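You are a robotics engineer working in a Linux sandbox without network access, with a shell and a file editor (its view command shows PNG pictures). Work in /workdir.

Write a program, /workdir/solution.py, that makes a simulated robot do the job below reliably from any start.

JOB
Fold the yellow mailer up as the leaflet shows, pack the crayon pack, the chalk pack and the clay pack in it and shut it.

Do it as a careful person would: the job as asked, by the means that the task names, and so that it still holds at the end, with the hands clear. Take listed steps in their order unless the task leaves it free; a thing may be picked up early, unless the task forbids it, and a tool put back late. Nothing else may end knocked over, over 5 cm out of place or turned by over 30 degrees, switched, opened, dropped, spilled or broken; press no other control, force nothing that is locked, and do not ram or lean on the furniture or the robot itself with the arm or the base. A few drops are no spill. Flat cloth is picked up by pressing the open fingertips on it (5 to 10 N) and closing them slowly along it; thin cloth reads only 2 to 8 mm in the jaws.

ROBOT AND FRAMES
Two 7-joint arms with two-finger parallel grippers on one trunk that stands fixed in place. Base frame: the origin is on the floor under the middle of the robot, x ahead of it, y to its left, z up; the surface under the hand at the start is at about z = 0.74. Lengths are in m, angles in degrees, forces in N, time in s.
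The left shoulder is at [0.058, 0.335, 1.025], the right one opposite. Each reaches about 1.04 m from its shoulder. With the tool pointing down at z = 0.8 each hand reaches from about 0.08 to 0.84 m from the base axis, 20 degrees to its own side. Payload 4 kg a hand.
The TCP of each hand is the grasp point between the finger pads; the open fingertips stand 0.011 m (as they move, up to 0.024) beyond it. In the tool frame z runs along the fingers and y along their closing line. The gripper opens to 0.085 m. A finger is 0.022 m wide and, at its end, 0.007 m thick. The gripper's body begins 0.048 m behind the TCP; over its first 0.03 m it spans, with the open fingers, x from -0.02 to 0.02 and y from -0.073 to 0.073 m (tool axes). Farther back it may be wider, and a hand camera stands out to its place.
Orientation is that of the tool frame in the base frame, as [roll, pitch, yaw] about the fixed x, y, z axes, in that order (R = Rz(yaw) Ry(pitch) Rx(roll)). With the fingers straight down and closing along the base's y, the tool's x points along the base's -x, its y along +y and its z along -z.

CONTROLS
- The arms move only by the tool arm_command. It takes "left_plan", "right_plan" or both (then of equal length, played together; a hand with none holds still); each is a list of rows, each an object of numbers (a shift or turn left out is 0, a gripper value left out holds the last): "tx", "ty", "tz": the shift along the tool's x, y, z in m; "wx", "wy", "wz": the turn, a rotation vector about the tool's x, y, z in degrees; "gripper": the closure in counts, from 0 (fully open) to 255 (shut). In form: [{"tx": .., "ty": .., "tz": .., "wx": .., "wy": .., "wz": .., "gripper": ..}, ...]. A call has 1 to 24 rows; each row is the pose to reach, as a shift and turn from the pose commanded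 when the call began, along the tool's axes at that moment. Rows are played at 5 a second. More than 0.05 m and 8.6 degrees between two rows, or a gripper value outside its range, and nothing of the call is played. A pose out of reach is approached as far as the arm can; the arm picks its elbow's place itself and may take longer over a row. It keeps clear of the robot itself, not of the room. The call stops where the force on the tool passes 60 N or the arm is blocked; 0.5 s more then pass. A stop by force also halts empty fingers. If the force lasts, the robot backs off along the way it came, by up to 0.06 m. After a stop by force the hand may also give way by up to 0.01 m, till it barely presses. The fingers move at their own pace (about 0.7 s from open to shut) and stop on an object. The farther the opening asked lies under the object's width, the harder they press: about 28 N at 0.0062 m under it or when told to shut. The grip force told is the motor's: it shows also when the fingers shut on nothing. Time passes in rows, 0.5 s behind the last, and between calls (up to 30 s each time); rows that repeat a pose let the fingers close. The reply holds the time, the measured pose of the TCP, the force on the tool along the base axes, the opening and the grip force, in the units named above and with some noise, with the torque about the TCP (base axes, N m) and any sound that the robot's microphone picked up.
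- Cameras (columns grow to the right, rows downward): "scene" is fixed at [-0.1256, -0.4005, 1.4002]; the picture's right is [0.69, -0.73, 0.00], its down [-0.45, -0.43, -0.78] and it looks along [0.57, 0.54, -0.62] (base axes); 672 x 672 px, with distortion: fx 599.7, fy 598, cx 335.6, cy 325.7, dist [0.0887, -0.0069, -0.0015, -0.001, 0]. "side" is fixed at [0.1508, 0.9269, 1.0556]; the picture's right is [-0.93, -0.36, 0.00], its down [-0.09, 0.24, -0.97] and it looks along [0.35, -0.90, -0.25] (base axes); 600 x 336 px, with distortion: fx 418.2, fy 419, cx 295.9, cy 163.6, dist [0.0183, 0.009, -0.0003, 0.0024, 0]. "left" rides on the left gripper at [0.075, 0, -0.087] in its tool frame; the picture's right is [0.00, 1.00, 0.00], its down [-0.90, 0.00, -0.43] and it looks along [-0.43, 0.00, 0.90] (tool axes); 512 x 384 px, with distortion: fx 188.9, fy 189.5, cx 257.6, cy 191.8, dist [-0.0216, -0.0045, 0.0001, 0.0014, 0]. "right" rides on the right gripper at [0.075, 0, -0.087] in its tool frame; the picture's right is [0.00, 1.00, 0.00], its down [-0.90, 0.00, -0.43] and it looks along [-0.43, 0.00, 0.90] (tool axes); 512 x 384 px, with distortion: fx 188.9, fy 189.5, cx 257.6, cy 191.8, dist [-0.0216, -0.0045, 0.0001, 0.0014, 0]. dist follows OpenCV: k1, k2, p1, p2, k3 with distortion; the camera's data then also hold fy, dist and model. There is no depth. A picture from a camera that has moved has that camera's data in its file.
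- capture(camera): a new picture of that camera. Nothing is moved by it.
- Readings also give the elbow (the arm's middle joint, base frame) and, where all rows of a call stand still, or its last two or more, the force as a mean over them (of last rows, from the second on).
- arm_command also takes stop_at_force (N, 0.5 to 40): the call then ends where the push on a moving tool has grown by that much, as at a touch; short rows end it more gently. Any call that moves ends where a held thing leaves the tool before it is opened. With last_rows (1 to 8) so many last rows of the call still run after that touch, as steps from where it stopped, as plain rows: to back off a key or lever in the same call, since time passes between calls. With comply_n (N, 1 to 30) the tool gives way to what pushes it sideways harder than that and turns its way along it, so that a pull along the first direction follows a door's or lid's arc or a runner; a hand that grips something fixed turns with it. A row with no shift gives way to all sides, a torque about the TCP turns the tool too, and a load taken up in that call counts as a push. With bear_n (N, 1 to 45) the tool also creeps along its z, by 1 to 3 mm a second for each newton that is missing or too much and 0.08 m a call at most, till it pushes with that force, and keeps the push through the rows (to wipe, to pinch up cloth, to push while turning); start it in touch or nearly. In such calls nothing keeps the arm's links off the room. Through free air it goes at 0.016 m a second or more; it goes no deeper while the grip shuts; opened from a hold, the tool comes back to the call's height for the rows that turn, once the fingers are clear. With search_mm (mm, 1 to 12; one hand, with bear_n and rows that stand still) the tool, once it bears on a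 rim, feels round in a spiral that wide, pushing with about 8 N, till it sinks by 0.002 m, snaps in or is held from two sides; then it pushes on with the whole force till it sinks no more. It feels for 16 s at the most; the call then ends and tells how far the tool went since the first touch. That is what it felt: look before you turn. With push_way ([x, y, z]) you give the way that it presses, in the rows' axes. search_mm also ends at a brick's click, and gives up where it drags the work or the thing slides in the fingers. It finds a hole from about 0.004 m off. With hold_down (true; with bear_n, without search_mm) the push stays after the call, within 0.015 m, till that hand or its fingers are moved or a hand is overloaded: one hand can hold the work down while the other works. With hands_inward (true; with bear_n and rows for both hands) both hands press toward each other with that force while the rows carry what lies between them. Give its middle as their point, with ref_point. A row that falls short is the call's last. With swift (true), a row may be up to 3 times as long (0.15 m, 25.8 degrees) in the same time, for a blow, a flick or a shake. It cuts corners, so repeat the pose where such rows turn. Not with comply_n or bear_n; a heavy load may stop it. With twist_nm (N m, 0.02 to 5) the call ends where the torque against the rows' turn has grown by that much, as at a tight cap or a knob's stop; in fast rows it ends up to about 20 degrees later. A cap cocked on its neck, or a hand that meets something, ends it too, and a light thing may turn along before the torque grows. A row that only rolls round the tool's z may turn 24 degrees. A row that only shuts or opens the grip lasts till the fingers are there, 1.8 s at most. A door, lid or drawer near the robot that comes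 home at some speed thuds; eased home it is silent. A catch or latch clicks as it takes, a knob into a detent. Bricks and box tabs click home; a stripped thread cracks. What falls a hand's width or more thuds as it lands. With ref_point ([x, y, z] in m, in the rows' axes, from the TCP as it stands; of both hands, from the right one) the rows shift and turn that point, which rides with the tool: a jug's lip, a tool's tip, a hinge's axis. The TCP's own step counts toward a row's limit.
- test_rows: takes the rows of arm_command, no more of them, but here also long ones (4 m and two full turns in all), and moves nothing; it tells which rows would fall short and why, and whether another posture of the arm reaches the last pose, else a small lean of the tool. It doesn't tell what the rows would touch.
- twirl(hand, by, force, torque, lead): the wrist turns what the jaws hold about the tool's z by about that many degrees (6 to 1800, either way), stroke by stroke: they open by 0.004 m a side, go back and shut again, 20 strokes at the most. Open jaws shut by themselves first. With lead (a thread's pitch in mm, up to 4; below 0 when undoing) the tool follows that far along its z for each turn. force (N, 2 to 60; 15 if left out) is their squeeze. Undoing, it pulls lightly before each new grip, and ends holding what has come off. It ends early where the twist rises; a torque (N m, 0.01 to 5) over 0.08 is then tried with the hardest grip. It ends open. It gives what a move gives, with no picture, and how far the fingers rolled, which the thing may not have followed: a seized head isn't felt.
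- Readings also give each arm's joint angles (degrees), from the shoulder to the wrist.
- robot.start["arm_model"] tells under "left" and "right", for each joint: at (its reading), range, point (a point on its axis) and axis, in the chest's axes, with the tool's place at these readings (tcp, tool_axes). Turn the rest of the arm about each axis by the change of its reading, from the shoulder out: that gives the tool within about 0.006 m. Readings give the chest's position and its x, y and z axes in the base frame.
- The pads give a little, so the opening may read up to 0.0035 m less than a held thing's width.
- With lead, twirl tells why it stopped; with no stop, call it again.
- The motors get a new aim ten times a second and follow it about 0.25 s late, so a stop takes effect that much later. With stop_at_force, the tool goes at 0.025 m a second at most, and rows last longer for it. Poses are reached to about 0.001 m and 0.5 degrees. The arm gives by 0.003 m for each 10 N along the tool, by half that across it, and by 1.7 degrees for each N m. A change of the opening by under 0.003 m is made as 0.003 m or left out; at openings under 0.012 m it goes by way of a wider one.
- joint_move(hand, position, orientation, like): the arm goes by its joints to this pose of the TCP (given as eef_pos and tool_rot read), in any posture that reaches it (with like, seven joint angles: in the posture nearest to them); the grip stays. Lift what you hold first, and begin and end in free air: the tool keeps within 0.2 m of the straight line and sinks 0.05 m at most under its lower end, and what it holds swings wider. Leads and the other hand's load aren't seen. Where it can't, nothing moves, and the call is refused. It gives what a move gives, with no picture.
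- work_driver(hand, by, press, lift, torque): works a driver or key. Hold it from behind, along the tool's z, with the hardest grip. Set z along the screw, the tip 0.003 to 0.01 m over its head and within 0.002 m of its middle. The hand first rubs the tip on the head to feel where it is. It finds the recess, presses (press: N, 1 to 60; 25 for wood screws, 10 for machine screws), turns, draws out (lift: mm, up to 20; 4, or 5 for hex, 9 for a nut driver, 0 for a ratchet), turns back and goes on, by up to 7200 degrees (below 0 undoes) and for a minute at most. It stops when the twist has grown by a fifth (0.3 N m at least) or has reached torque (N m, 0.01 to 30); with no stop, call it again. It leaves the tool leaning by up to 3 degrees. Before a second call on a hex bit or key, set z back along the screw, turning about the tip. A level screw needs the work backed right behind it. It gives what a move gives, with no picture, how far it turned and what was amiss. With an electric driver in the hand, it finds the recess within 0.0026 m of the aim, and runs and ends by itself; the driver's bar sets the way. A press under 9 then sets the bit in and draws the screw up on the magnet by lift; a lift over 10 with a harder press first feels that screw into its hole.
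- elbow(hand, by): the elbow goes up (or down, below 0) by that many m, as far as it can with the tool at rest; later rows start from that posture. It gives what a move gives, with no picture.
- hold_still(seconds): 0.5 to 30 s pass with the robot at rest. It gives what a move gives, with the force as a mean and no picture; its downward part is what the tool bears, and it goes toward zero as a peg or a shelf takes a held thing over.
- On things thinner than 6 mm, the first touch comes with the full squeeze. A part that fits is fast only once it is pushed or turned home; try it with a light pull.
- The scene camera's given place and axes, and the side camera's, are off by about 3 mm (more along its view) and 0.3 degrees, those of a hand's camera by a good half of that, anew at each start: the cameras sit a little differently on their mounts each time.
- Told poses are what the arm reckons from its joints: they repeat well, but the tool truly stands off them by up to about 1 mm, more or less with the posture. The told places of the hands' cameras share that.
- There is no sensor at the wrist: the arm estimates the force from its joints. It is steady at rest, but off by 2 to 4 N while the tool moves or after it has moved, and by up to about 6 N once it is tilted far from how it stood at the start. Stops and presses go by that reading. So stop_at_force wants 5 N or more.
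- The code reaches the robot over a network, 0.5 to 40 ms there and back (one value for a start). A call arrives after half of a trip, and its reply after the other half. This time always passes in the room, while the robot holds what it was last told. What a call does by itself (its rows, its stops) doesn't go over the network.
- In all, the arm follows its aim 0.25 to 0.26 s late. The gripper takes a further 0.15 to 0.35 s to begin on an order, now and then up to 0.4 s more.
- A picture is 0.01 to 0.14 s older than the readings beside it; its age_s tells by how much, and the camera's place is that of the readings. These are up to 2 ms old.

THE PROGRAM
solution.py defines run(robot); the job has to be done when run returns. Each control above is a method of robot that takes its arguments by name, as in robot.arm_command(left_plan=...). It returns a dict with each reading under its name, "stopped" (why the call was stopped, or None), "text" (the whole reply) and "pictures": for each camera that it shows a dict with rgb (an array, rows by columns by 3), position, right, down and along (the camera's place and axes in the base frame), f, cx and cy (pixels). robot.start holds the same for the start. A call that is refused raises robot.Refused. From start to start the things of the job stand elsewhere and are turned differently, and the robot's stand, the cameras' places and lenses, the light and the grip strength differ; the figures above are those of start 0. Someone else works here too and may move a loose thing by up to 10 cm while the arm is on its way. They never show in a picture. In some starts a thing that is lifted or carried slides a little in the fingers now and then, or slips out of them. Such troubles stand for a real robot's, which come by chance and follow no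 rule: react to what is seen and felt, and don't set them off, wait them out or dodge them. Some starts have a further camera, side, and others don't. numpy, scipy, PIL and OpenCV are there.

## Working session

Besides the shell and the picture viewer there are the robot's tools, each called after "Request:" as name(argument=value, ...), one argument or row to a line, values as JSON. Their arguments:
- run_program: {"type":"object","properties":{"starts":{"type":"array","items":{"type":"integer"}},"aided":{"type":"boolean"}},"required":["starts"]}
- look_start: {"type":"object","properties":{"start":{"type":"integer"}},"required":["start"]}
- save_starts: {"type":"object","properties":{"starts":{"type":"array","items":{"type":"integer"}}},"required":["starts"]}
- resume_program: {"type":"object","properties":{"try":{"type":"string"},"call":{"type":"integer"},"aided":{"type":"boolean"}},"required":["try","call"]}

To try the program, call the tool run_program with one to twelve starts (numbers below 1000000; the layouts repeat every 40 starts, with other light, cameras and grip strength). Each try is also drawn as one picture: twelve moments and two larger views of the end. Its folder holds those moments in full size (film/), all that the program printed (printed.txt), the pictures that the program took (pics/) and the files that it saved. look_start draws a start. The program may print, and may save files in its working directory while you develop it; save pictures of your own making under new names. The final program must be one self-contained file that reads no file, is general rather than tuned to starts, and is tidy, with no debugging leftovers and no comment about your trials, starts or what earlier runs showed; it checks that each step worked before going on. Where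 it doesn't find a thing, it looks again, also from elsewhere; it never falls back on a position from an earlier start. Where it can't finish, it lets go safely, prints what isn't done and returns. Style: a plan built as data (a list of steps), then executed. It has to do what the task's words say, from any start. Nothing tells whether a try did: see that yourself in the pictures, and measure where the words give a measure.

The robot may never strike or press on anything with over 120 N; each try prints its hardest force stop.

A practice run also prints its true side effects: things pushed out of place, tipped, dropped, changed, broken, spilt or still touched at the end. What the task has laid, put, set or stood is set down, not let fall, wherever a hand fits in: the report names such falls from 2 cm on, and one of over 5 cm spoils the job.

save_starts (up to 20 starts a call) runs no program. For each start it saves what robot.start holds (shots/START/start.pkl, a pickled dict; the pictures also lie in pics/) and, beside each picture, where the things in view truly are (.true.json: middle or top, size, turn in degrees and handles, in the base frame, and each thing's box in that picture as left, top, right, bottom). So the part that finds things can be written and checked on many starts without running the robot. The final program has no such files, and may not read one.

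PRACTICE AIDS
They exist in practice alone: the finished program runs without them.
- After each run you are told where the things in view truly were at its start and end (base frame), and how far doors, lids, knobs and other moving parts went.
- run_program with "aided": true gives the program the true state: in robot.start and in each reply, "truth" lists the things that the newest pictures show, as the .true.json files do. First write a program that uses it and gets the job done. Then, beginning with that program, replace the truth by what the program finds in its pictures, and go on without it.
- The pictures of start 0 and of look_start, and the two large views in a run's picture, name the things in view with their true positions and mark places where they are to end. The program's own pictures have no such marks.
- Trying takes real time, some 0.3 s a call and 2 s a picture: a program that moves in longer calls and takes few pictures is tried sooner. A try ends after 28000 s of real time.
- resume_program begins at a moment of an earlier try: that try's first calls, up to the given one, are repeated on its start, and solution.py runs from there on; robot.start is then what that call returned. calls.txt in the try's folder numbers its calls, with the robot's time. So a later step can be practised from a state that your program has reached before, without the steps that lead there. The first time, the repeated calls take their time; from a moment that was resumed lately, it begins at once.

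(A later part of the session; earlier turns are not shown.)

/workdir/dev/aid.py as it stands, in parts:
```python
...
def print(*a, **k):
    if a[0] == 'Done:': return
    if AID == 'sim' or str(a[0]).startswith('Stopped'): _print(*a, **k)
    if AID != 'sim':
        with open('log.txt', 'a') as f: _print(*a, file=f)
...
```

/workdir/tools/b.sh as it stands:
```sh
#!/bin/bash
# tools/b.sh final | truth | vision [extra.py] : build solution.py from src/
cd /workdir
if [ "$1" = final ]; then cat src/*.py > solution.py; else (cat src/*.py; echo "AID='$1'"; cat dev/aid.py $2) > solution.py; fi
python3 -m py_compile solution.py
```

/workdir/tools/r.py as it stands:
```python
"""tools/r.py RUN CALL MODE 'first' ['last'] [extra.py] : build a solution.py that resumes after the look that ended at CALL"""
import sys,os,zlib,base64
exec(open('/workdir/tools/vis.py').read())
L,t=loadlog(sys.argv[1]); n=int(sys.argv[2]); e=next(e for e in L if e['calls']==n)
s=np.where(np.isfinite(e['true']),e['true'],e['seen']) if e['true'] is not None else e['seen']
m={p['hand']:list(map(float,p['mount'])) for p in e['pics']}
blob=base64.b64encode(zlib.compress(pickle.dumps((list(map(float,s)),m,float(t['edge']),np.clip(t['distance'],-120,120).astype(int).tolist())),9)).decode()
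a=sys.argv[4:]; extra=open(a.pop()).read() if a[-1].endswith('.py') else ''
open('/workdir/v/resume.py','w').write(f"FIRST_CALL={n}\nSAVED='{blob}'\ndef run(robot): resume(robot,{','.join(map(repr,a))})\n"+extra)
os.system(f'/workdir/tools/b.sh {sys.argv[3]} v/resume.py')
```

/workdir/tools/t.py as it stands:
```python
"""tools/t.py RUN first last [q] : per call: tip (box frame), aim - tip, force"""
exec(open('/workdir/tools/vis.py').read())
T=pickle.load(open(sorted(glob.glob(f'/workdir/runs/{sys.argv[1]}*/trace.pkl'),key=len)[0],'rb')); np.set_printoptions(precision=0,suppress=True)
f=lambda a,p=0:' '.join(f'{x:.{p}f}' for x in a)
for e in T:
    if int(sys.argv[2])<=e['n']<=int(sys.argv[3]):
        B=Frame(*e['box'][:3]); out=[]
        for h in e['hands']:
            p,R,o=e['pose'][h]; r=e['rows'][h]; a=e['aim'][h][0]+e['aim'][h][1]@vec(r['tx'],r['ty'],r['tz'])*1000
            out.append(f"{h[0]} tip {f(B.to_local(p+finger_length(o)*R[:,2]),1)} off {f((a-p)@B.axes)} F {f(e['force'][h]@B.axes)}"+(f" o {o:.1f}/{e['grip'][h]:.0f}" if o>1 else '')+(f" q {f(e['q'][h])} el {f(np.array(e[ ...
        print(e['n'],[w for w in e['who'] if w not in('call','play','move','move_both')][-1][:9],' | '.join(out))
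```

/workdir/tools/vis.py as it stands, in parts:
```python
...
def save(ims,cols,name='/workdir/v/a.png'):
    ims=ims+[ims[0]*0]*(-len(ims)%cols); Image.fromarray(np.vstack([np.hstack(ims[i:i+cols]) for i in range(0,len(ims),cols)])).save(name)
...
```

Request:
run_program(
  starts=[152,84,105,98,101],
  aided=true,
)

```text
start 152: the program ran to its end; ended at 405 s after 267 calls; force stops 0; side effects: none; picture: runs/073_start152/film.png
truly, at the start (base frame, m): yellow mailer middle [0.321, 0.157, 0.741], turned -91.0 degrees; crayon pack middle [0.309, -0.165, 0.753], turned -81.0 degrees; yellow mailer inside top [0.325, 0.157, 0.743], turned -91.0 degrees; chalk pack middle [0.389, -0.158, 0.753], turned -90.0 degrees; clay pack middle [0.469, -0.151, 0.753], turned -82.0 degrees; yellow mailer left lid wing middle [0.478, 0.258, 0.741], turned to 0.0 degrees (shut 90.0, open 0.0); yellow mailer lid middle [0.476, 0.155, 0.741], turned to -0.0 degrees (shut 90.0, open 0.0); yellow mailer tuck flap middle [0.549, 0.153, 0.741], turned to -0.0 degrees (shut 90.0, open 0.0); mailer leaflet middle [0.728, 0.193, 0.873], turned -102.0 degrees; yellow mailer left back ear middle [0.399, 0.267, 0.741], turned to 0.0 degrees (shut 90.0, open 0.0); yellow mailer back wall middle [0.399, 0.156, 0.741], turned to -0.0 degrees (shut 90.0, open 0.0); art goods tray middle [0.389, -0.158, 0.747], turned -85.0 degrees; yellow mailer right lid wing middle [0.474, 0.051, 0.741], turned to 0.0 degrees (shut 90.0, open 0.0); yellow mailer left outer wall middle [0.323, 0.28, 0.741], turned to -0.0 degrees (shut 90.0, open 0.0); yellow mailer left wall top middle [0.323, 0.313, 0.741], turned to -0.0 degrees (shut 90.0, open 0.0); yellow mailer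 right back ear middle [0.396, 0.045, 0.741], turned to 0.0 degrees (shut 90.0, open 0.0)
truly, at the end (base frame, m): yellow mailer middle [0.418, 0.213, 0.741], turned -97.0 degrees; crayon pack middle [0.309, -0.165, 0.753], turned -81.0 degrees; yellow mailer inside top [0.422, 0.212, 0.743], turned -97.0 degrees; chalk pack middle [0.389, -0.158, 0.753], turned -90.0 degrees; clay pack middle [0.469, -0.151, 0.753], turned -82.0 degrees; yellow mailer tuck flap middle [0.459, 0.208, 0.918], turned to 29.7 degrees (shut 90.0, open 0.0); yellow mailer right lid wing middle [0.457, 0.104, 0.848], turned to 1.4 degrees (shut 90.0, open 0.0); yellow mailer left lid wing middle [0.482, 0.309, 0.848], turned to 0.1 degrees (shut 90.0, open 0.0); yellow mailer right wall top middle [0.407, 0.123, 0.8], turned to 94.1 degrees (shut 90.0, open 0.0); yellow mailer lid middle [0.47, 0.207, 0.848], turned to 0.3 degrees (shut 90.0, open 0.0); yellow mailer right outer wall middle [0.407, 0.12, 0.771], turned to 89.5 degrees (shut 90.0, open 0.0); yellow mailer left front ear middle [0.401, 0.305, 0.77], turned to 91.1 degrees (shut 90.0, open 0.0); yellow mailer right inner wall middle [0.408, 0.127, 0.771], turned to 85.1 degrees (shut 90.0, open 0.0); yellow mailer right front ear middle [0.38, 0.126, 0.77], turned to 89.4 degrees (shut 90.0, open 0.0); yellow mailer right back ear middle [0.436, 0.12, 0.77], turned to 89.4 degrees (shut 90.0, open 0.0); yellow mailer left back ear middle [0.456, 0.298, 0.77], turned to 91.1 degrees (shut 90.0, open 0.0)
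truly, parts that move: yellow mailer left lid wing turns from 90 (shut) to 0 (open) degrees: 0 at the start, 0 to 0.1 on the way, 0.1 at the end; yellow mailer lid turns from 90 (shut) to 0 (open) degrees: -0 at the start, -0 to 13.9 on the way, 0.3 at the end; yellow mailer tuck flap turns from 90 (shut) to 0 (open) degrees: -0 at the start, -0 to 63.5 on the way, 29.7 at the end; yellow mailer left back ear turns from 90 (shut) to 0 (open) degrees: 0 at the start, -14.6 to 172 on the way, 91.1 at the end; yellow mailer back wall turns from 90 (shut) to 0 (open) degrees: -0 at the start, -0 to 144.4 on the way, 87.6 at the end; yellow mailer right lid wing turns from 90 (shut) to 0 (open) degrees: 0 at the start, 0 to 2.3 on the way, 1.4 at the end; yellow mailer left outer wall turns from 90 (shut) to 0 (open) degrees: -0 at the start, -0.1 to 0.9 on the way, 0.9 at the end; yellow mailer left wall top turns from 90 (shut) to 0 (open) degrees: -0 at the start, -0 to 11.7 on the way, 0.7 at the end

start 84: the program ran to its end; ended at 424 s after 276 calls; force stops 0; side effects: none; picture: runs/073_start84/film.png
truly, at the start (base frame, m): yellow mailer middle [0.351, 0.32, 0.741], turned -83.0 degrees; crayon pack middle [0.348, -0.045, 0.753], turned -80.0 degrees; yellow mailer inside top [0.355, 0.321, 0.743], turned -83.0 degrees; chalk pack middle [0.428, -0.037, 0.753], turned -89.0 degrees; clay pack middle [0.507, -0.029, 0.753], turned -81.0 degrees; art goods tray middle [0.428, -0.037, 0.747], turned -84.0 degrees; yellow mailer left lid wing middle [0.491, 0.443, 0.741], turned to 0.0 degrees (shut 90.0, open 0.0); yellow mailer left back ear middle [0.413, 0.44, 0.741], turned to 0.0 degrees (shut 90.0, open 0.0); yellow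 mailer right inner wall middle [0.375, 0.134, 0.741], turned to -0.0 degrees (shut 90.0, open 0.0); yellow mailer right wall top middle [0.371, 0.165, 0.741], turned to -0.0 degrees (shut 90.0, open 0.0); yellow mailer left inner wall middle [0.326, 0.506, 0.741], turned to -0.0 degrees (shut 90.0, open 0.0); yellow mailer left wall top middle [0.33, 0.475, 0.741], turned to -0.0 degrees (shut 90.0, open 0.0); yellow mailer left outer wall middle [0.335, 0.442, 0.741], turned to -0.0 degrees (shut 90.0, open 0.0); yellow mailer lid middle [0.505, 0.34, 0.741], turned to -0.0 degrees (shut 90.0, open 0.0); yellow mailer tuck flap middle [0.577, 0.35, 0.741], turned to -0.0 degrees (shut 90.0, open 0.0); yellow mailer back wall middle [0.429, 0.33, 0.741], turned to -0.0 degrees (shut 90.0, open 0.0)
truly, at the end (base frame, m): yellow mailer middle [0.427, 0.312, 0.741], turned -96.0 degrees; crayon pack middle [0.348, -0.045, 0.753], turned -80.0 degrees; yellow mailer inside top [0.431, 0.312, 0.743], turned -96.0 degrees; chalk pack middle [0.428, -0.037, 0.753], turned -89.0 degrees; clay pack middle [0.507, -0.029, 0.753], turned -81.0 degrees; yellow mailer tuck flap middle [0.466, 0.308, 0.92], turned to 19.5 degrees (shut 90.0, open 0.0); yellow mailer right lid wing middle [0.464, 0.204, 0.848], turned to 1.4 degrees (shut 90.0, open 0.0); yellow mailer left lid wing middle [0.487, 0.409, 0.848], turned to 0.2 degrees (shut 90.0, open 0.0); yellow mailer right wall top middle [0.417, 0.222, 0.8], turned to 94.0 degrees (shut 90.0, open 0.0); yellow mailer lid middle [0.476, 0.307, 0.848], turned to 0.8 degrees (shut 90.0, open 0.0); yellow mailer right outer wall middle [0.417, 0.219, 0.771], turned to 89.5 degrees (shut 90.0, open 0.0); yellow mailer left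 front ear middle [0.409, 0.405, 0.77], turned to 88.7 degrees (shut 90.0, open 0.0); yellow mailer right front ear middle [0.389, 0.226, 0.77], turned to 89.4 degrees (shut 90.0, open 0.0); yellow mailer right inner wall middle [0.418, 0.226, 0.771], turned to 85.3 degrees (shut 90.0, open 0.0); yellow mailer right back ear middle [0.445, 0.219, 0.77], turned to 89.4 degrees (shut 90.0, open 0.0); yellow mailer left back ear middle [0.465, 0.399, 0.77], turned to 88.7 degrees (shut 90.0, open 0.0)
truly, parts that move: yellow mailer left lid wing turns from 90 (shut) to 0 (open) degrees: 0 at the start, 0 to 0.2 on the way, 0.2 at the end; yellow mailer left back ear turns from 90 (shut) to 0 (open) degrees: 0 at the start, -16.5 to 172 on the way, 88.7 at the end; yellow mailer right inner wall turns from 90 (shut) to 0 (open) degrees: -0 at the start, -0.1 to 109.6 on the way, 85.3 at the end; yellow mailer right wall top turns from 90 (shut) to 0 (open) degrees: -0 at the start, -0 to 101.9 on the way, 94 at the end; yellow mailer left inner wall turns from 90 (shut) to 0 (open) degrees: -0 at the start, -0.1 to 47.7 on the way, 20.1 at the end; yellow mailer left wall top turns from 90 (shut) to 0 (open) degrees: -0 at the start, -0 to 12 on the way, 0.5 at the end; yellow mailer left outer wall turns from 90 (shut) to 0 (open) degrees: -0 at the start, -0.1 to 0.4 on the way, 0.4 at the end; yellow mailer lid turns from 90 (shut) to 0 (open) degrees: -0 at the start, -0 to 13.9 on the way, 0.8 at the end

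start 105: the program ran to its end; ended at 410 s after 274 calls; force stops 0; side effects: none; picture: runs/073_start105/film.png
truly, at the start (base frame, m): yellow mailer middle [0.327, 0.125, 0.741], turned -73.0 degrees; crayon pack middle [0.321, -0.289, 0.753], turned -65.0 degrees; yellow mailer inside top [0.331, 0.126, 0.743], turned -73.0 degrees; chalk pack middle [0.395, -0.261, 0.753], turned -74.0 degrees; clay pack middle [0.47, -0.233, 0.753], turned -66.0 degrees; art goods tray middle [0.395, -0.261, 0.747], turned -69.0 degrees; yellow mailer back wall middle [0.402, 0.149, 0.741], turned to -0.0 degrees (shut 90.0, open 0.0); yellow mailer right back ear middle [0.434, 0.042, 0.741], turned to 0.0 degrees (shut 90.0, open 0.0); yellow mailer right lid wing middle [0.506, 0.073, 0.741], turned to 0.0 degrees (shut 90.0, open 0.0); green plug middle [0.477, -0.427, 0.746], turned -90.0 degrees; yellow mailer lid middle [0.475, 0.171, 0.741], turned to -0.0 degrees (shut 90.0, open 0.0); green plug middle [0.477, -0.453, 0.746], turned -90.0 degrees; yellow mailer right outer wall middle [0.364, 0.008, 0.741], turned to -0.0 degrees (shut 90.0, open 0.0); yellow mailer tuck flap middle [0.545, 0.193, 0.741], turned to -0.0 degrees (shut 90.0, open 0.0); mailer leaflet middle [0.715, 0.124, 0.873], turned -84.0 degrees; blue plug middle [0.477, -0.487, 0.746], turned -90.0 degrees
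truly, at the end (base frame, m): yellow mailer middle [0.449, 0.218, 0.741], turned -96.0 degrees; crayon pack middle [0.321, -0.289, 0.753], turned -65.0 degrees; yellow mailer inside top [0.453, 0.217, 0.743], turned -96.0 degrees; chalk pack middle [0.395, -0.261, 0.753], turned -74.0 degrees; clay pack middle [0.47, -0.233, 0.753], turned -66.0 degrees; yellow mailer tuck flap middle [0.488, 0.214, 0.919], turned to 20.1 degrees (shut 90.0, open 0.0); yellow mailer right lid wing middle [0.487, 0.11, 0.848], turned to 1.4 degrees (shut 90.0, open 0.0); yellow mailer left lid wing middle [0.508, 0.316, 0.848], turned to 0.1 degrees (shut 90.0, open 0.0); yellow mailer right wall top middle [0.44, 0.128, 0.801], turned to 78.0 degrees (shut 90.0, open 0.0); yellow mailer lid middle [0.498, 0.213, 0.848], turned to 0.9 degrees (shut 90.0, open 0.0); yellow mailer right front ear middle [0.408, 0.131, 0.773], turned to 89.8 degrees (shut 90.0, open 0.0); yellow mailer right inner wall middle [0.441, 0.132, 0.773], turned to 101.2 degrees (shut 90.0, open 0.0); yellow mailer left front ear middle [0.426, 0.311, 0.773], turned to 89.2 degrees (shut 90.0, open 0.0); yellow mailer right outer wall middle [0.44, 0.125, 0.771], turned to 89.6 degrees (shut 90.0, open 0.0); yellow mailer right back ear middle [0.468, 0.125, 0.77], turned to 89.4 degrees (shut 90.0, open 0.0); yellow mailer left back ear middle [0.486, 0.305, 0.77], turned to 88.9 degrees (shut 90.0, open 0.0)
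truly, parts that move: yellow mailer back wall turns from 90 (shut) to 0 (open) degrees: -0 at the start, -0 to 144.9 on the way, 89.9 at the end; yellow mailer right back ear turns from 90 (shut) to 0 (open) degrees: 0 at the start, -16 to 172 on the way, 89.4 at the end; yellow mailer right lid wing turns from 90 (shut) to 0 (open) degrees: 0 at the start, 0 to 4.3 on the way, 1.4 at the end; yellow mailer lid turns from 90 (shut) to 0 (open) degrees: -0 at the start, -0 to 13.7 on the way, 0.9 at the end; yellow mailer right outer wall turns from 90 (shut) to 0 (open) degrees: -0 at the start, -0.1 to 99.2 on the way, 89.6 at the end; yellow mailer tuck flap turns from 90 (shut) to 0 (open) degrees: -0 at the start, -0 to 45.3 on the way, 20.1 at the end; yellow mailer left lid wing turns from 90 (shut) to 0 (open) degrees: 0 at the start, 0 to 0.1 on the way, 0.1 at the end; yellow mailer left back ear turns from 90 (shut) to 0 (open) degrees: 0 at the start, -15.9 to 172 on the way, 88.9 at the end

start 98: the program ran to its end; ended at 410 s after 274 calls; force stops 0; side effects: none; picture: runs/073_start98/film.png
truly, at the start (base frame, m): yellow mailer middle [0.383, 0.179, 0.741], turned -66.0 degrees; crayon pack middle [0.338, -0.211, 0.753], turned -80.0 degrees; yellow mailer inside top [0.387, 0.181, 0.743], turned -66.0 degrees; chalk pack middle [0.417, -0.203, 0.753], turned -89.0 degrees; clay pack middle [0.497, -0.195, 0.753], turned -81.0 degrees; yellow mailer lid middle [0.525, 0.242, 0.741], turned to -0.0 degrees (shut 90.0, open 0.0); yellow mailer back wall middle [0.455, 0.211, 0.741], turned to -0.0 degrees (shut 90.0, open 0.0); yellow mailer left lid wing middle [0.484, 0.336, 0.741], turned to 0.0 degrees (shut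 90.0, open 0.0); yellow mailer tuck flap middle [0.592, 0.271, 0.741], turned to -0.0 degrees (shut 90.0, open 0.0); art goods tray middle [0.417, -0.203, 0.747], turned -84.0 degrees; yellow mailer left back ear middle [0.409, 0.312, 0.741], turned to 0.0 degrees (shut 90.0, open 0.0); yellow mailer right lid wing middle [0.567, 0.147, 0.741], turned to 0.0 degrees (shut 90.0, open 0.0); yellow mailer right back ear middle [0.498, 0.108, 0.741], turned to 0.0 degrees (shut 90.0, open 0.0); yellow mailer left outer wall middle [0.334, 0.292, 0.741], turned to -0.0 degrees (shut 90.0, open 0.0); yellow mailer right outer wall middle [0.432, 0.067, 0.741], turned to -0.0 degrees (shut 90.0, open 0.0); green plug middle [0.527, -0.377, 0.746], turned -90.0 degrees
truly, at the end (base frame, m): yellow mailer middle [0.446, 0.218, 0.741], turned -95.0 degrees; crayon pack middle [0.338, -0.211, 0.753], turned -80.0 degrees; yellow mailer inside top [0.45, 0.217, 0.743], turned -95.0 degrees; chalk pack middle [0.417, -0.203, 0.753], turned -89.0 degrees; clay pack middle [0.497, -0.195, 0.753], turned -81.0 degrees; yellow mailer tuck flap middle [0.491, 0.214, 0.92], turned to 20.4 degrees (shut 90.0, open 0.0); yellow mailer right lid wing middle [0.489, 0.111, 0.848], turned to 1.4 degrees (shut 90.0, open 0.0); yellow mailer left lid wing middle [0.507, 0.317, 0.848], turned to 0.1 degrees (shut 90.0, open 0.0); yellow mailer right wall top middle [0.439, 0.128, 0.8], turned to 94.1 degrees (shut 90.0, open 0.0); yellow mailer lid middle [0.498, 0.214, 0.848], turned to 0.4 degrees (shut 90.0, open 0.0); yellow mailer right outer wall middle [0.438, 0.125, 0.771], turned to 89.5 degrees (shut 90.0, open 0.0); yellow mailer right front ear middle [0.411, 0.13, 0.77],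 turned to 89.4 degrees (shut 90.0, open 0.0); yellow mailer right inner wall middle [0.439, 0.132, 0.771], turned to 85.2 degrees (shut 90.0, open 0.0); yellow mailer left front ear middle [0.425, 0.31, 0.77], turned to 90.1 degrees (shut 90.0, open 0.0); yellow mailer right back ear middle [0.467, 0.126, 0.77], turned to 89.4 degrees (shut 90.0, open 0.0); yellow mailer left back ear middle [0.482, 0.305, 0.77], turned to 90.2 degrees (shut 90.0, open 0.0)
truly, parts that move: yellow mailer lid turns from 90 (shut) to 0 (open) degrees: -0 at the start, -0 to 14.3 on the way, 0.4 at the end; yellow mailer back wall turns from 90 (shut) to 0 (open) degrees: -0 at the start, -0 to 144.9 on the way, 87.3 at the end; yellow mailer left lid wing turns from 90 (shut) to 0 (open) degrees: 0 at the start, 0 to 0.1 on the way, 0.1 at the end; yellow mailer tuck flap turns from 90 (shut) to 0 (open) degrees: -0 at the start, -0 to 45.5 on the way, 20.4 at the end; yellow mailer left back ear turns from 90 (shut) to 0 (open) degrees: 0 at the start, -16.2 to 172 on the way, 90.2 at the end; yellow mailer right lid wing turns from 90 (shut) to 0 (open) degrees: 0 at the start, 0 to 2.3 on the way, 1.4 at the end; yellow mailer right back ear turns from 90 (shut) to 0 (open) degrees: 0 at the start, -16.3 to 172 on the way, 89.4 at the end; yellow mailer left outer wall turns from 90 (shut) to 0 (open) degrees: -0 at the start, -0.1 to 0.2 on the way, 0.2 at the end

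start 101: the program ran to its end; ended at 396 s after 272 calls; force stops 0; side effects: none; picture: runs/073_start101/film.png
truly, at the start (base frame, m): yellow mailer middle [0.352, 0.188, 0.741], turned -73.0 degrees; crayon pack middle [0.359, -0.193, 0.753], turned -65.0 degrees; yellow mailer inside top [0.356, 0.189, 0.743], turned -73.0 degrees; chalk pack middle [0.433, -0.164, 0.753], turned -74.0 degrees; clay pack middle [0.508, -0.136, 0.753], turned -66.0 degrees; art goods tray middle [0.433, -0.164, 0.747], turned -69.0 degrees; green plug middle [0.527, -0.327, 0.746], turned -90.0 degrees; green plug middle [0.527, -0.353, 0.746], turned -90.0 degrees; yellow mailer lid middle [0.501, 0.233, 0.741], turned to -0.0 degrees (shut 90.0, open 0.0); yellow mailer back wall middle [0.427, 0.21, 0.741], turned to -0.0 degrees (shut 90.0, open 0.0); blue plug middle [0.527, -0.387, 0.746], turned -90.0 degrees; yellow mailer tuck flap middle [0.571, 0.254, 0.741], turned to -0.0 degrees (shut 90.0, open 0.0); yellow mailer right lid wing middle [0.531, 0.134, 0.741], turned to 0.0 degrees (shut 90.0, open 0.0); green lead middle [0.641, -0.34, 0.743]; yellow mailer right back ear middle [0.458, 0.104, 0.741], turned to 0.0 degrees (shut 90.0, open 0.0); yellow mailer left lid wing middle [0.471, 0.332, 0.741], turned to 0.0 degrees (shut 90.0, open 0.0)
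truly, at the end (base frame, m): yellow mailer middle [0.444, 0.217, 0.741], turned -95.0 degrees; crayon pack middle [0.359, -0.193, 0.753], turned -65.0 degrees; yellow mailer inside top [0.448, 0.216, 0.743], turned -95.0 degrees; chalk pack middle [0.433, -0.164, 0.753], turned -74.0 degrees; clay pack middle [0.508, -0.136, 0.753], turned -66.0 degrees; yellow mailer tuck flap middle [0.488, 0.213, 0.92], turned to 19.9 degrees (shut 90.0, open 0.0); yellow mailer left lid wing middle [0.505, 0.315, 0.848], turned to 0.1 degrees (shut 90.0, open 0.0); yellow mailer right lid wing middle [0.485, 0.109, 0.848], turned to 1.5 degrees (shut 90.0, open 0.0); yellow mailer right wall top middle [0.435, 0.127, 0.8], turned to 94.1 degrees (shut 90.0, open 0.0); yellow mailer lid middle [0.495, 0.212, 0.848], turned to 0.6 degrees (shut 90.0, open 0.0); yellow mailer right outer wall middle [0.435, 0.124, 0.771], turned to 89.5 degrees (shut 90.0, open 0.0); yellow mailer left front ear middle [0.424, 0.309, 0.77], turned to 90.4 degrees (shut 90.0, open 0.0); yellow mailer right inner wall middle [0.436, 0.131, 0.771], turned to 85.2 degrees (shut 90.0, open 0.0); yellow mailer right front ear middle [0.408, 0.13, 0.77], turned to 89.4 degrees (shut 90.0, open 0.0); yellow mailer left back ear middle [0.48, 0.304, 0.77], turned to 90.4 degrees (shut 90.0, open 0.0); yellow mailer right back ear middle [0.464, 0.124, 0.77], turned to 89.4 degrees (shut 90.0, open 0.0)
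truly, parts that move: yellow mailer lid turns from 90 (shut) to 0 (open) degrees: -0 at the start, -0 to 14.1 on the way, 0.6 at the end; yellow mailer back wall turns from 90 (shut) to 0 (open) degrees: -0 at the start, -0 to 145 on the way, 88.3 at the end; yellow mailer tuck flap turns from 90 (shut) to 0 (open) degrees: -0 at the start, -0 to 45 on the way, 19.9 at the end; yellow mailer right lid wing turns from 90 (shut) to 0 (open) degrees: 0 at the start, 0 to 2.3 on the way, 1.5 at the end; yellow mailer right back ear turns from 90 (shut) to 0 (open) degrees: 0 at the start, -16.4 to 172 on the way, 89.4 at the end; yellow mailer left lid wing turns from 90 (shut) to 0 (open) degrees: 0 at the start, 0 to 0.1 on the way, 0.1 at the end; yellow mailer left back ear turns from 90 (shut) to 0 (open) degrees: 0 at the start, -16.3 to 172 on the way, 90.4 at the end; yellow mailer left outer wall turns from 90 (shut) to 0 (open) degrees: -0 at the start, -0.1 to 0.3 on the way, 0.2 at the end
```

```bash
cd /workdir; tools/b.sh final; python3 tools/s.py 073; sed -i "s/    if int(sys.argv\[2\])<=e\['n'\]<=int(sys.argv\[3\]):/    if e['box'] is not None and int(sys.argv[2])<=e['n']<=int(sys.argv[3]):/" tools/t.py; for s in 152 84 98 105 101; do echo $s; grep -h "pinch seen" runs/073_start$s/log.txt; python3 tools/t.py 073_start$s 190 280 | grep pinch_ear | tail -n +3; done; tail -8 runs/073_start105/log.txt | cut -c1-220;  python3 tools/t.py 073_start105 252 272
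```

```text
== 101 end 272 396s lock right side  err2.3 
== 105 end 274 410s lock right side  err1.7 
== 152 end 267 405s lock right side  err3.0 
== 84 end 276 424s lock right side  err2.7 
== 98 end 274 410s lock right side  err1.6 
152
    pinch seen [72. 72.] now [87. 85.] tip z 9.1 F [-0.  3.  9.] grip 11.0 of 29.8
84
    pinch seen [70. 73.] now [86. 88.] tip z 7.2 F [ 1. -3.  8.] grip 13.0 of 34.0
98
    pinch seen [71. 71.] now [87. 85.] tip z 8.0 F [-2. -1.  6.] grip 7.6 of 23.7
105
    pinch seen [68. 70.] now [79. 90.] tip z 5.0 F [-0. -1.  8.] grip 12.2 of 23.3
101
    pinch seen [72. 72.] now [87. 85.] tip z 9.5 F [-1.  1.  6.] grip 12.3 of 22.2
[177 244s F36] fold the right front ear in: [448.8 217.8 -95. ] fw=58 rfe=93 | q0.94 [-1.   0.8 -0.4] 
[189 266s F37] fold the right back ear in: [448.8 218.3 -95. ] bw=56 rbe=92 | q0.95 [-1.2  1.1 -0.3] 
[202 286s F40] fold the left front ear in: [448.7 217.7 -95. ] lfe=94 | q0.95 [-1.   0.8 -0.4] 
[216 310s F37] fold the left back ear in: [448.5 217.2 -95. ] lbe=96 | q0.95 [-1.4  0.7 -0.4] 
[231 335s F36] push the walls upright: [448.  217.3 -95. ] fw=72 bw=75 | q0.94 [-1.3  0.6 -0.3] 
[245 364s F37] roll the right side over: [447.  217.3 -95. ] fw=68 bw=70 rbe=73 row=47 rwt=62 riw=3 lfe=94 | q0.91 [-0.4  0.6 -0. ] rbe+20 rwt-12 riw+14 lfe-4
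    pinch seen [68. 70.] now [79. 90.] tip z 5.0 F [-0. -1.  8.] grip 12.2 of 23.3
[274 410s F36] lock the right side: [449.4 217.9 -96. ] fw=81 bw=89 rbe=89 row=90 rwt=78 riw=101 lbe=89 | q0.96 [-1.1  0.2  0.5] rwt+17 riw-8 lbe+6
253 call2 r tip 176.6 -20.2 84.1 off 2 2 1 F 0 1 3 o 51.5/0
254 call2 r tip 126.2 -14.5 48.6 off 1 2 1 F 4 0 4 o 51.5/1
255 call2 r tip 77.5 -14.6 52.6 off 2 2 1 F 4 1 3 o 40.0/1
256 call2 r tip 75.1 -14.8 15.4 off 2 3 -0 F 2 -0 6 o 34.7/2
257 call2 r tip 80.7 -14.6 13.9 off 1 3 1 F 2 0 3 o 26.4/1
258 call2 r tip 84.0 -14.2 13.1 off 1 2 1 F 1 -0 2 o 20.0/1
259 call2 r tip 86.0 -14.7 13.0 off 1 3 1 F 0 0 2 o 17.3/7
260 call2 r tip 88.5 -14.5 13.2 off 1 2 1 F 1 -1 2 o 12.0/5
261 call2 r tip 89.3 -14.2 13.0 off 1 2 1 F 4 -1 2 o 9.1/14
262 call2 r tip 89.1 -14.0 12.0 off 1 2 -10 F 8 -5 20 o 9.1/14
263 call2 r tip 89.0 -13.3 7.6 off 1 1 -17 F 11 -4 34 o 9.1/24
264 call2 r tip 89.0 -14.5 11.0 off 1 2 2 F 2 0 1 o 19.5/0
265 call2 r tip 89.4 -13.8 75.8 off 1 2 2 F 3 1 3
266 call2 r tip 87.7 -14.4 63.6 off 2 2 -15 F 9 -5 29
267 call2 r tip 88.3 -14.2 68.6 off 1 2 1 F 2 -0 0
268 call2 r tip 86.8 -14.3 63.0 off 3 2 -17 F 9 -6 32
269 call2 r tip 89.1 -14.3 68.4 off 0 2 2 F 3 -0 2
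270 call2 r tip 88.7 -14.1 129.3 off 1 2 1 F 2 0 -1
271 call2 l tip -91.5 0.4 129.5 off 1 0 0 F -1 1 -1 o 20.0/0
272 call2 l tip -150.7 -25.7 290.4 off 1 0 -0 F -2 -1 -1 | r tip 150.0 -25.9 288.8 off -0 1 1 F 2 -0 2
```

```bash
cd /workdir; python3 tools/t.py 073_start105 245 253; echo; python3 tools/t.py 073_start152 239 249;  echo; python3 tools/t.py 073_start84 247 257; grep -h "push the walls\|roll the right" runs/06[68]*/log.txt runs/07[13]*/log.txt | grep -o "^\[[0-9]*\| [fb]w=[0-9]*" | tr -d '\n' | tr '[' '\n' | awk '{printf "%s %s | ", $2,$3}'
```

```text
246 call2 l tip -90.5 -0.0 64.0 off 0 0 1 F -1 0 2 o 22.1/0
247 call2 l tip -90.9 0.3 19.8 off 1 0 1 F -1 0 3 o 22.1/0
248 call2 l tip -91.0 0.4 19.8 off 1 0 1 F -1 0 3 o 2.9/12
249 call2 l tip -90.9 -0.4 14.3 off 1 1 -2 F -2 -2 9 o 2.9/12
250 call2 l tip -91.3 0.1 8.7 off 1 0 -2 F -1 -0 7 o 3.2/12
251 call2 l tip -91.5 -0.3 4.9 off 1 1 -2 F -0 -1 8 o 3.2/12
253 call2 r tip 176.6 -20.2 84.1 off 2 2 1 F 0 1 3 o 51.5/0

240 call2 l tip -90.4 1.0 65.4 off 0 -1 -0 F -0 1 -1 o 22.1/0
241 call2 l tip -90.8 0.7 21.7 off 1 -0 -1 F -2 0 1 o 22.1/0
242 call2 l tip -90.8 0.8 21.7 off 1 -0 -1 F -2 0 1 o 2.9/11
243 call2 l tip -89.7 1.5 15.7 off -0 -1 -4 F -2 2 8 o 3.1/11
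244 call2 l tip -90.5 1.2 10.0 off 0 -1 -3 F -0 2 8 o 3.1/11
245 call2 l tip -90.6 1.3 8.9 off 1 -1 -3 F -0 3 9 o 3.1/11
247 call2 r tip 177.8 -18.3 83.8 off 0 0 1 F 1 -2 0 o 51.5/0
248 call2 r tip 127.3 -12.3 48.1 off 0 0 1 F 2 -1 2 o 51.5/0
249 call2 r tip 78.3 -11.7 52.4 off 1 -0 1 F 3 -1 1 o 40.0/0

249 call2 l tip -89.4 1.4 65.4 off -1 -1 -0 F 0 -2 3 o 22.1/0
250 call2 l tip -90.4 1.0 20.5 off 0 -0 0 F 0 -1 4 o 22.1/0
251 call2 l tip -90.5 1.0 20.4 off 0 -0 1 F 1 -1 4 o 2.9/13
252 call2 l tip -90.1 0.9 15.8 off 0 -0 -4 F 0 -3 9 o 3.2/13
253 call2 l tip -90.1 0.9 10.5 off 0 -0 -4 F 2 -5 10 o 3.2/13
254 call2 l tip -90.2 1.2 7.0 off 0 -1 -3 F 1 -3 8 o 3.2/13
256 call2 r tip 177.9 -19.2 85.7 off 0 1 -1 F -1 2 -2 o 51.5/0
257 call2 r tip 126.8 -14.0 49.7 off 1 2 -0 F 0 4 -2 o 51.5/0
  | fw=75 bw=75 | fw=72 bw=70 | fw=73 bw=75 | bw=71  | fw=75 bw=74 | fw=70 bw=69 | fw=74 bw=74 | fw=72  | fw=72 bw=77 |   | bw=70  | fw=73 bw=75 | fw=69 bw=70 | fw=74 bw=76 | fw=71 bw=72 | fw=73 bw=75 |   |   | fw=75 bw=75 | fw=72 bw=72 | fw=73 bw=76 | fw=69 bw=72 | fw=74 bw=76 | bw=73  | fw=72 bw=77 | bw=73  | fw=74 bw=74 | fw=71  | fw=73 bw=77 |   | fw=74 bw=75 | fw=71 bw=70 | fw=74 bw=75 | fw=71 bw=71 | fw=74 bw=76 | fw=71 bw=71 | fw=73 bw=75 | bw=71  | fw=74 bw=75 | bw=72  | fw=72 bw=75 |   |   | fw=75 bw=75 | fw=72 bw=71 | fw=73 bw=74 | fw=71 bw=70 | fw=74 bw=74 |   | fw=73 bw=76 | bw=71  | fw=75 bw=76 | fw=72 bw=71 | fw=74 bw=75 | bw=72  | fw=71 bw=75 |   | fw=74 bw=75 | fw=72 bw=71 | fw=74 bw=73 |   | fw=72 bw=75 | fw=68 bw=70 | fw=75 bw=75 | fw=72 bw=72 | fw=72 bw=75 |   | fw=74 bw=76 | fw=71 bw=71 | 
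```

```bash
cd /workdir; ls runs/073_start105/pics | tail -8; sed -n 1,75p src/20_model.py
```

```text
284_right.json
284_right.png
291_scene.json
291_scene.png
313_left.json
313_left.png
314_right.json
314_right.png
# ---------------------------------------------------------------- the mailer

HALF_CARD = 1.4
Panel = namedtuple("Panel", "parent hinge out outline")


def cut_blank():
    """The panels of the flat blank, parents first. Each folds up about the line through hinge
    that runs across out."""
    def mirrored(half):
        return half + [(-u, v) for u, v in reversed(half)]

    panels = {
        "floor": Panel(None, (0, 0), (0, 1), mirrored([(93.4, -49), (93.4, 49)])),
        "front wall": Panel("floor", (0, -49), (0, -1), mirrored([(90, -49), (90, -107.5), (11, -107.5), (5, -99)])),
        "back wall": Panel("floor", (0, 49), (0, 1), mirrored([(90, 49), (90, 108)])),
        "lid": Panel("back wall", (0, 108), (0, 1), mirrored([(82, 108), (82, 202.5)])),
        "tuck flap": Panel("lid", (0, 202.5), (0, 1),
                           mirrored([(77.5, 202.5), (77.5, 236), (75, 246), (68, 253.5), (58, 256.5)]))}
    ear = [(90, 52), (131, 52), (135.5, 56), (135.5, 90), (110, 105.5), (90, 106)]
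    wing = [(82, 111), (95, 114), (107, 122), (117, 132), (133, 151), (133, 179), (82, 197)]
    for s, side in SIDE.items():
        for name, parent, outline in (
                ("front ear", "front wall", [(u, -v) for u, v in ear]),
                ("back ear", "back wall", ear),
                ("lid wing", "lid", wing),
                ("outer wall", "floor", [(93.4, -50.5), (152.5, -50.5), (152.5, 50.5), (93.4, 50.5)]),
                ("wall top", f"{side} outer wall", [(152.5, -46.5), (159.2, -46.5), (159.2, 46.5), (152.5, 46.5)]),
                ("inner wall", f"{side} wall top", [(159.2, -46.5), (216.7, -43.3), (216.7, 43.3), (159.2, 46.5)])):
            panels[f"{side} {name}"] = Panel(parent, (s * outline[0][0], 0), (s, 0), [(s * u, v) for u, v in outline])
    return panels


PANELS = cut_blank()
NAMES = list(PANELS)
CORNER = vec(-230, -120)


def draw_blank():
    """Which panel covers each square millimetre of the flat blank; -1 where there is none."""
    drawing = np.full((390, 460), -1, np.int32)
    for k, panel in enumerate(PANELS.values()):
        cv2.fillPoly(drawing, [np.round(panel.outline - CORNER).astype(np.int32)], k)
    return drawing


def sample_outlines(spacing=4.0):
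    """Points along all panel outlines: panel number, place, outward direction, and whether the
    card is cut there rather than creased."""
    samples = []
    for k, panel in enumerate(PANELS.values()):
        outline = np.array(panel.outline, np.float32)
        sense = np.sign(cv2.contourArea(outline, True))
        for a, b in zip(outline, np.roll(outline, -1, axis=0)):
            out = sense * unit(vec(b[1] - a[1], a[0] - b[0]))
            parts = int(np.linalg.norm(b - a) / spacing)
            for point in a + (b - a) * ((np.arange(parts) + 0.5) / max(parts, 1))[:, None]:
                u, v = np.round(point + 1.6 * out - CORNER).astype(int)
                beyond = DRAWING[v, u]
                creased = beyond >= 0 and (PANELS[NAMES[beyond]].parent == NAMES[k] or panel.parent == NAMES[beyond])
                samples.append((k, (*point, 0), (*out, 0), not creased))
    return [np.array(column) for column in zip(*samples)]


DRAWING = draw_blank()
EDGE_PANEL, EDGE_POINT, EDGE_OUT, EDGE_CUT = sample_outlines()


class Mailer:
    """A state of the mailer: x, y, yaw, then the angle of each panel's crease (0 is flat)."""

    def __init__(self, state):
        self.state = np.array(state, float)
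        self.frame = Frame(*self.state[:3])
        self.fold = dict(zip(NAMES[1:], self.state[3:]))
```

```bash
cd /workdir; ls runs/073_start105/pics | tail -14 | grep png; python3 - <<'E'
from PIL import Image
import glob
p=sorted(glob.glob('/workdir/runs/073_start105/pics/*_scene.png'))[-1]
a=Image.open(p); print(p,a.size)
l=Image.open('/workdir/runs/073_start105/pics/313_left.png'); r=Image.open('/workdir/runs/073_start105/pics/314_right.png')
W=Image.new('RGB',(1500,600))
W.paste(a.crop((170,150,420,400)).resize((600,600),Image.LANCZOS),(0,0))
W.paste(l.crop((230,70,410,250)).resize((450,450),Image.LANCZOS),(600,0))
W.paste(r.crop((100,70,280,250)).resize((450,450),Image.LANCZOS),(1050,0))
W.save('/workdir/v/a.png')
E
```

```text
267_left.png
268_right.png
283_left.png
284_right.png
291_scene.png
313_left.png
314_right.png
/workdir/runs/073_start105/pics/291_scene.png (672, 672)
```

View /workdir/v/a.png

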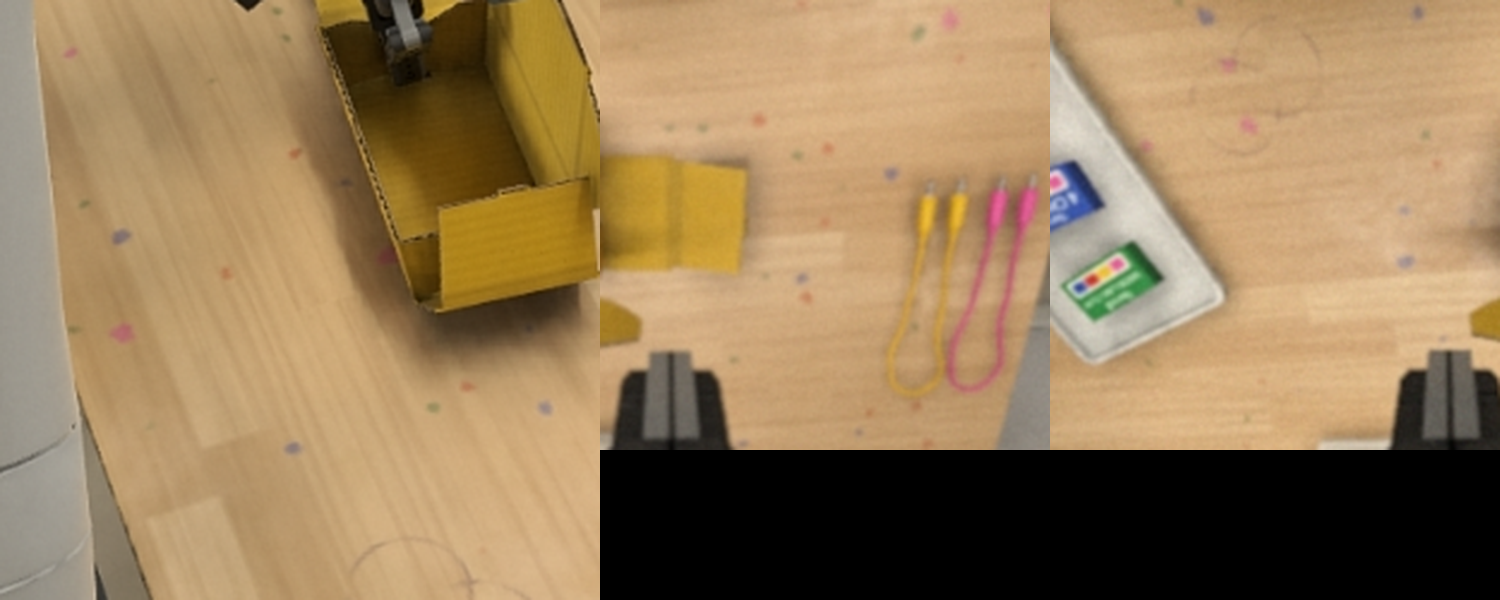

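```bash
cd /workdir; python3 tools/r.py 073_start105 274 vision 'roll the left' 'press the sides'; cat src/32_track.py
```

```text
def scan_crease(mailer, pictures, name, angles):
    """The mailer with one crease at the angle that explains the pictures best: its panel covers yellow,
    and the panel's cut edges lie on dark lines."""
    cut = (EDGE_PANEL == NAMES.index(name)) & EDGE_CUT

    def merit(model):
        edge = model.place(EDGE_PANEL[cut], EDGE_POINT[cut])
        lines = sum(np.minimum(read(picture.near_line, picture.project(edge)) / 0.2, 1).sum() for picture in pictures)
        return overlap(model, pictures) + 5 * lines - 1.5 * min(abs(model.fold[name] - mailer.fold[name]), 30)

    return max((mailer.changed({name: angle}) for angle in angles), key=merit)


def lid_by_print(mailer, pictures):
    """A lid that is nearly shut doesn't show in the outline. But only at its true angle does its print
    look the same in two pictures."""
    spots = np.array(list(product(range(-70, 71, 2), range(120, 192, 2), [-HALF_CARD])), float)

    def likeness(model):
        points = model.place(NAMES.index("lid"), spots)
        colours = [np.log(read(picture.rgb, picture.project(points))) for picture in pictures]
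        return np.corrcoef([(colour - colour.mean(0)).ravel() for colour in colours])[0, 1]

    best = max((mailer.changed({"lid": angle}) for angle in range(40, 105)), key=likeness)
    return best if likeness(best) > 0.7 else mailer.changed({"lid": min(mailer.fold["lid"], 80)})


def held_fast(mailer, changed):
    """The creases that the locked sides hold fast, with their angles."""
    locked = [side for side in HANDS if mailer.fold[f"{side} outer wall"] > 80 and f"{side} outer wall" not in changed]
    parts = {"outer wall": 89.5, "wall top": 94, "inner wall": 85.5, "front ear": 89.5, "back ear": 89.5}
    walls = {"front wall": 90, "back wall": 90} if len(locked) == 2 else {}
    return {**{f"{side} {part}": angle for side in locked for part, angle in parts.items()}, **walls}


def track(mailer, pictures, likely):
    """Follow the mailer from its last state to the one in the pictures. The creases in likely have gone
    to about the angles given there, or else have stayed."""
    fast = held_fast(mailer, likely)
    still = [*fast, "tuck flap"]
    slack = vec(10, 10, 5, *[12 if name in likely else 0 if name in still else 3 for name in NAMES[1:]])
    results = []
    for (reach, swing), folds in product(((20, 6), (140, 42)), (likely, {}) if likely else ({},)):
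        model = search_pose(mailer.changed({**folds, **fast}), pictures, reach, swing)
        for name in NAMES:
            if name in likely:
                model = scan_crease(model, pictures, name, range(0, 120, 3))
        results.append(fit(model, pictures, slack))
        if results[-1][1] > 0.75:
            break
    model, quality = max(results, key=lambda result: result[1])
    return lid_by_print(model, pictures) if model.fold["lid"] > 55 else model, quality
```

Request:
resume_program(
  try="073_start105",
  call=274,
  aided=true,
)

```text
start 105: the program ran to its end; ended at 486 s after 50 calls; force stops 0; side effects: none; picture: runs/074_start105/film.png
truly, at the start (base frame, m): yellow mailer middle [0.327, 0.125, 0.741], turned -73.0 degrees; crayon pack middle [0.321, -0.289, 0.753], turned -65.0 degrees; yellow mailer inside top [0.331, 0.126, 0.743], turned -73.0 degrees; chalk pack middle [0.395, -0.261, 0.753], turned -74.0 degrees; clay pack middle [0.47, -0.233, 0.753], turned -66.0 degrees; art goods tray middle [0.395, -0.261, 0.747], turned -69.0 degrees; yellow mailer back wall middle [0.402, 0.149, 0.741], turned to -0.0 degrees (shut 90.0, open 0.0); yellow mailer right back ear middle [0.434, 0.042, 0.741], turned to 0.0 degrees (shut 90.0, open 0.0); yellow mailer right lid wing middle [0.506, 0.073, 0.741], turned to 0.0 degrees (shut 90.0, open 0.0); green plug middle [0.477, -0.427, 0.746], turned -90.0 degrees; yellow mailer lid middle [0.475, 0.171, 0.741], turned to -0.0 degrees (shut 90.0, open 0.0); green plug middle [0.477, -0.453, 0.746], turned -90.0 degrees; yellow mailer right outer wall middle [0.364, 0.008, 0.741], turned to -0.0 degrees (shut 90.0, open 0.0); yellow mailer tuck flap middle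 [0.545, 0.193, 0.741], turned to -0.0 degrees (shut 90.0, open 0.0); mailer leaflet middle [0.715, 0.124, 0.873], turned -84.0 degrees; blue plug middle [0.477, -0.487, 0.746], turned -90.0 degrees
truly, at the end (base frame, m): yellow mailer middle [0.448, 0.217, 0.741], turned -95.0 degrees; crayon pack middle [0.321, -0.289, 0.753], turned -65.0 degrees; yellow mailer inside top [0.452, 0.217, 0.743], turned -95.0 degrees; chalk pack middle [0.395, -0.261, 0.753], turned -74.0 degrees; clay pack middle [0.47, -0.233, 0.753], turned -66.0 degrees; yellow mailer tuck flap middle [0.488, 0.213, 0.92], turned to 20.1 degrees (shut 90.0, open 0.0); yellow mailer left lid wing middle [0.506, 0.316, 0.848], turned to 0.1 degrees (shut 90.0, open 0.0); yellow mailer right lid wing middle [0.487, 0.11, 0.848], turned to 1.4 degrees (shut 90.0, open 0.0); yellow mailer left wall top middle [0.456, 0.307, 0.8], turned to 94.2 degrees (shut 90.0, open 0.0); yellow mailer right wall top middle [0.44, 0.127, 0.8], turned to 94.2 degrees (shut 90.0, open 0.0); yellow mailer lid middle [0.497, 0.213, 0.848], turned to 0.8 degrees (shut 90.0, open 0.0); yellow mailer left outer wall middle [0.456, 0.31, 0.771], turned to 89.6 degrees (shut 90.0, open 0.0); yellow mailer left front ear middle [0.428, 0.309, 0.77], turned to 89.7 degrees (shut 90.0, open 0.0); yellow mailer right outer wall middle [0.44, 0.124, 0.771], turned to 89.5 degrees (shut 90.0, open 0.0); yellow mailer left inner wall middle [0.455, 0.303, 0.771], turned to 85.1 degrees (shut 90.0, open 0.0); yellow mailer right front ear middle [0.412, 0.13, 0.77], turned to 89.4 degrees (shut 90.0, open 0.0)
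truly, parts that move: yellow mailer back wall turns from 90 (shut) to 0 (open) degrees: -0 at the start, -0 to 144.9 on the way, 89.4 at the end; yellow mailer right back ear turns from 90 (shut) to 0 (open) degrees: 0 at the start, -16 to 172 on the way, 89.4 at the end; yellow mailer right lid wing turns from 90 (shut) to 0 (open) degrees: 0 at the start, 0 to 4.3 on the way, 1.4 at the end; yellow mailer lid turns from 90 (shut) to 0 (open) degrees: -0 at the start, -0 to 13.7 on the way, 0.8 at the end; yellow mailer right outer wall turns from 90 (shut) to 0 (open) degrees: -0 at the start, -0.1 to 99.2 on the way, 89.5 at the end; yellow mailer tuck flap turns from 90 (shut) to 0 (open) degrees: -0 at the start, -0 to 45.3 on the way, 20.1 at the end; yellow mailer left lid wing turns from 90 (shut) to 0 (open) degrees: 0 at the start, 0 to 0.1 on the way, 0.1 at the end; yellow mailer left back ear turns from 90 (shut) to 0 (open) degrees: 0 at the start, -15.9 to 172 on the way, 89.7 at the end
```

```bash
cd /workdir; tools/b.sh final; cut -c1-200 runs/074_start105/log.txt; awk 'length>120' solution.py; sed -n 1,12p solution.py
```

```text
[277 411s F3] start: [449.4 217.9 -96. ]  | q0.95 [-1.  -0.3  0.5] rwt+16 riw-16
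   [287] heard: click
[292 439s F37] roll the left side over: [448.9 217.  -96. ] fw=88 bw=84 rwt=80 riw=99 low=43 lwt=58 | q0.90 [-2.8  0.3  0.1] fw-7 rwt+14 riw-13 lfe-4
   [308] heard: click
[317 477s F37] lock the left side: [448.  216.9 -95. ] fw=89 lid=1 rwt=80 riw=99 lfe=90 low=90 lwt=94 liw=85 | q0.87 [-3.3  0.5 -0. ] fw-8 lid+5 rwt+14 riw-13 liw+5
[324 486s F37] press the sides' tops flat: [448. 217. -95.] fw=90 bw=90 lid=1 liw=85 | q0.87 [-1.3  0.6 -0. ] 
"""Fold the yellow mailer as its leaflet shows, pack the three art packs in it and shut it.

Lengths are in mm, angles in degrees, forces in N. Most paths are written in the mailer's own
frame: its origin is on the table under the middle of the floor, u points to the robot's right,
v toward the lid and z up. A side is +1 (right) or -1 (left).

Card springs back, so each crease is bent well past the angle at which it has to rest.
"""
from collections import namedtuple
from contextlib import suppress
from itertools import count, product
```

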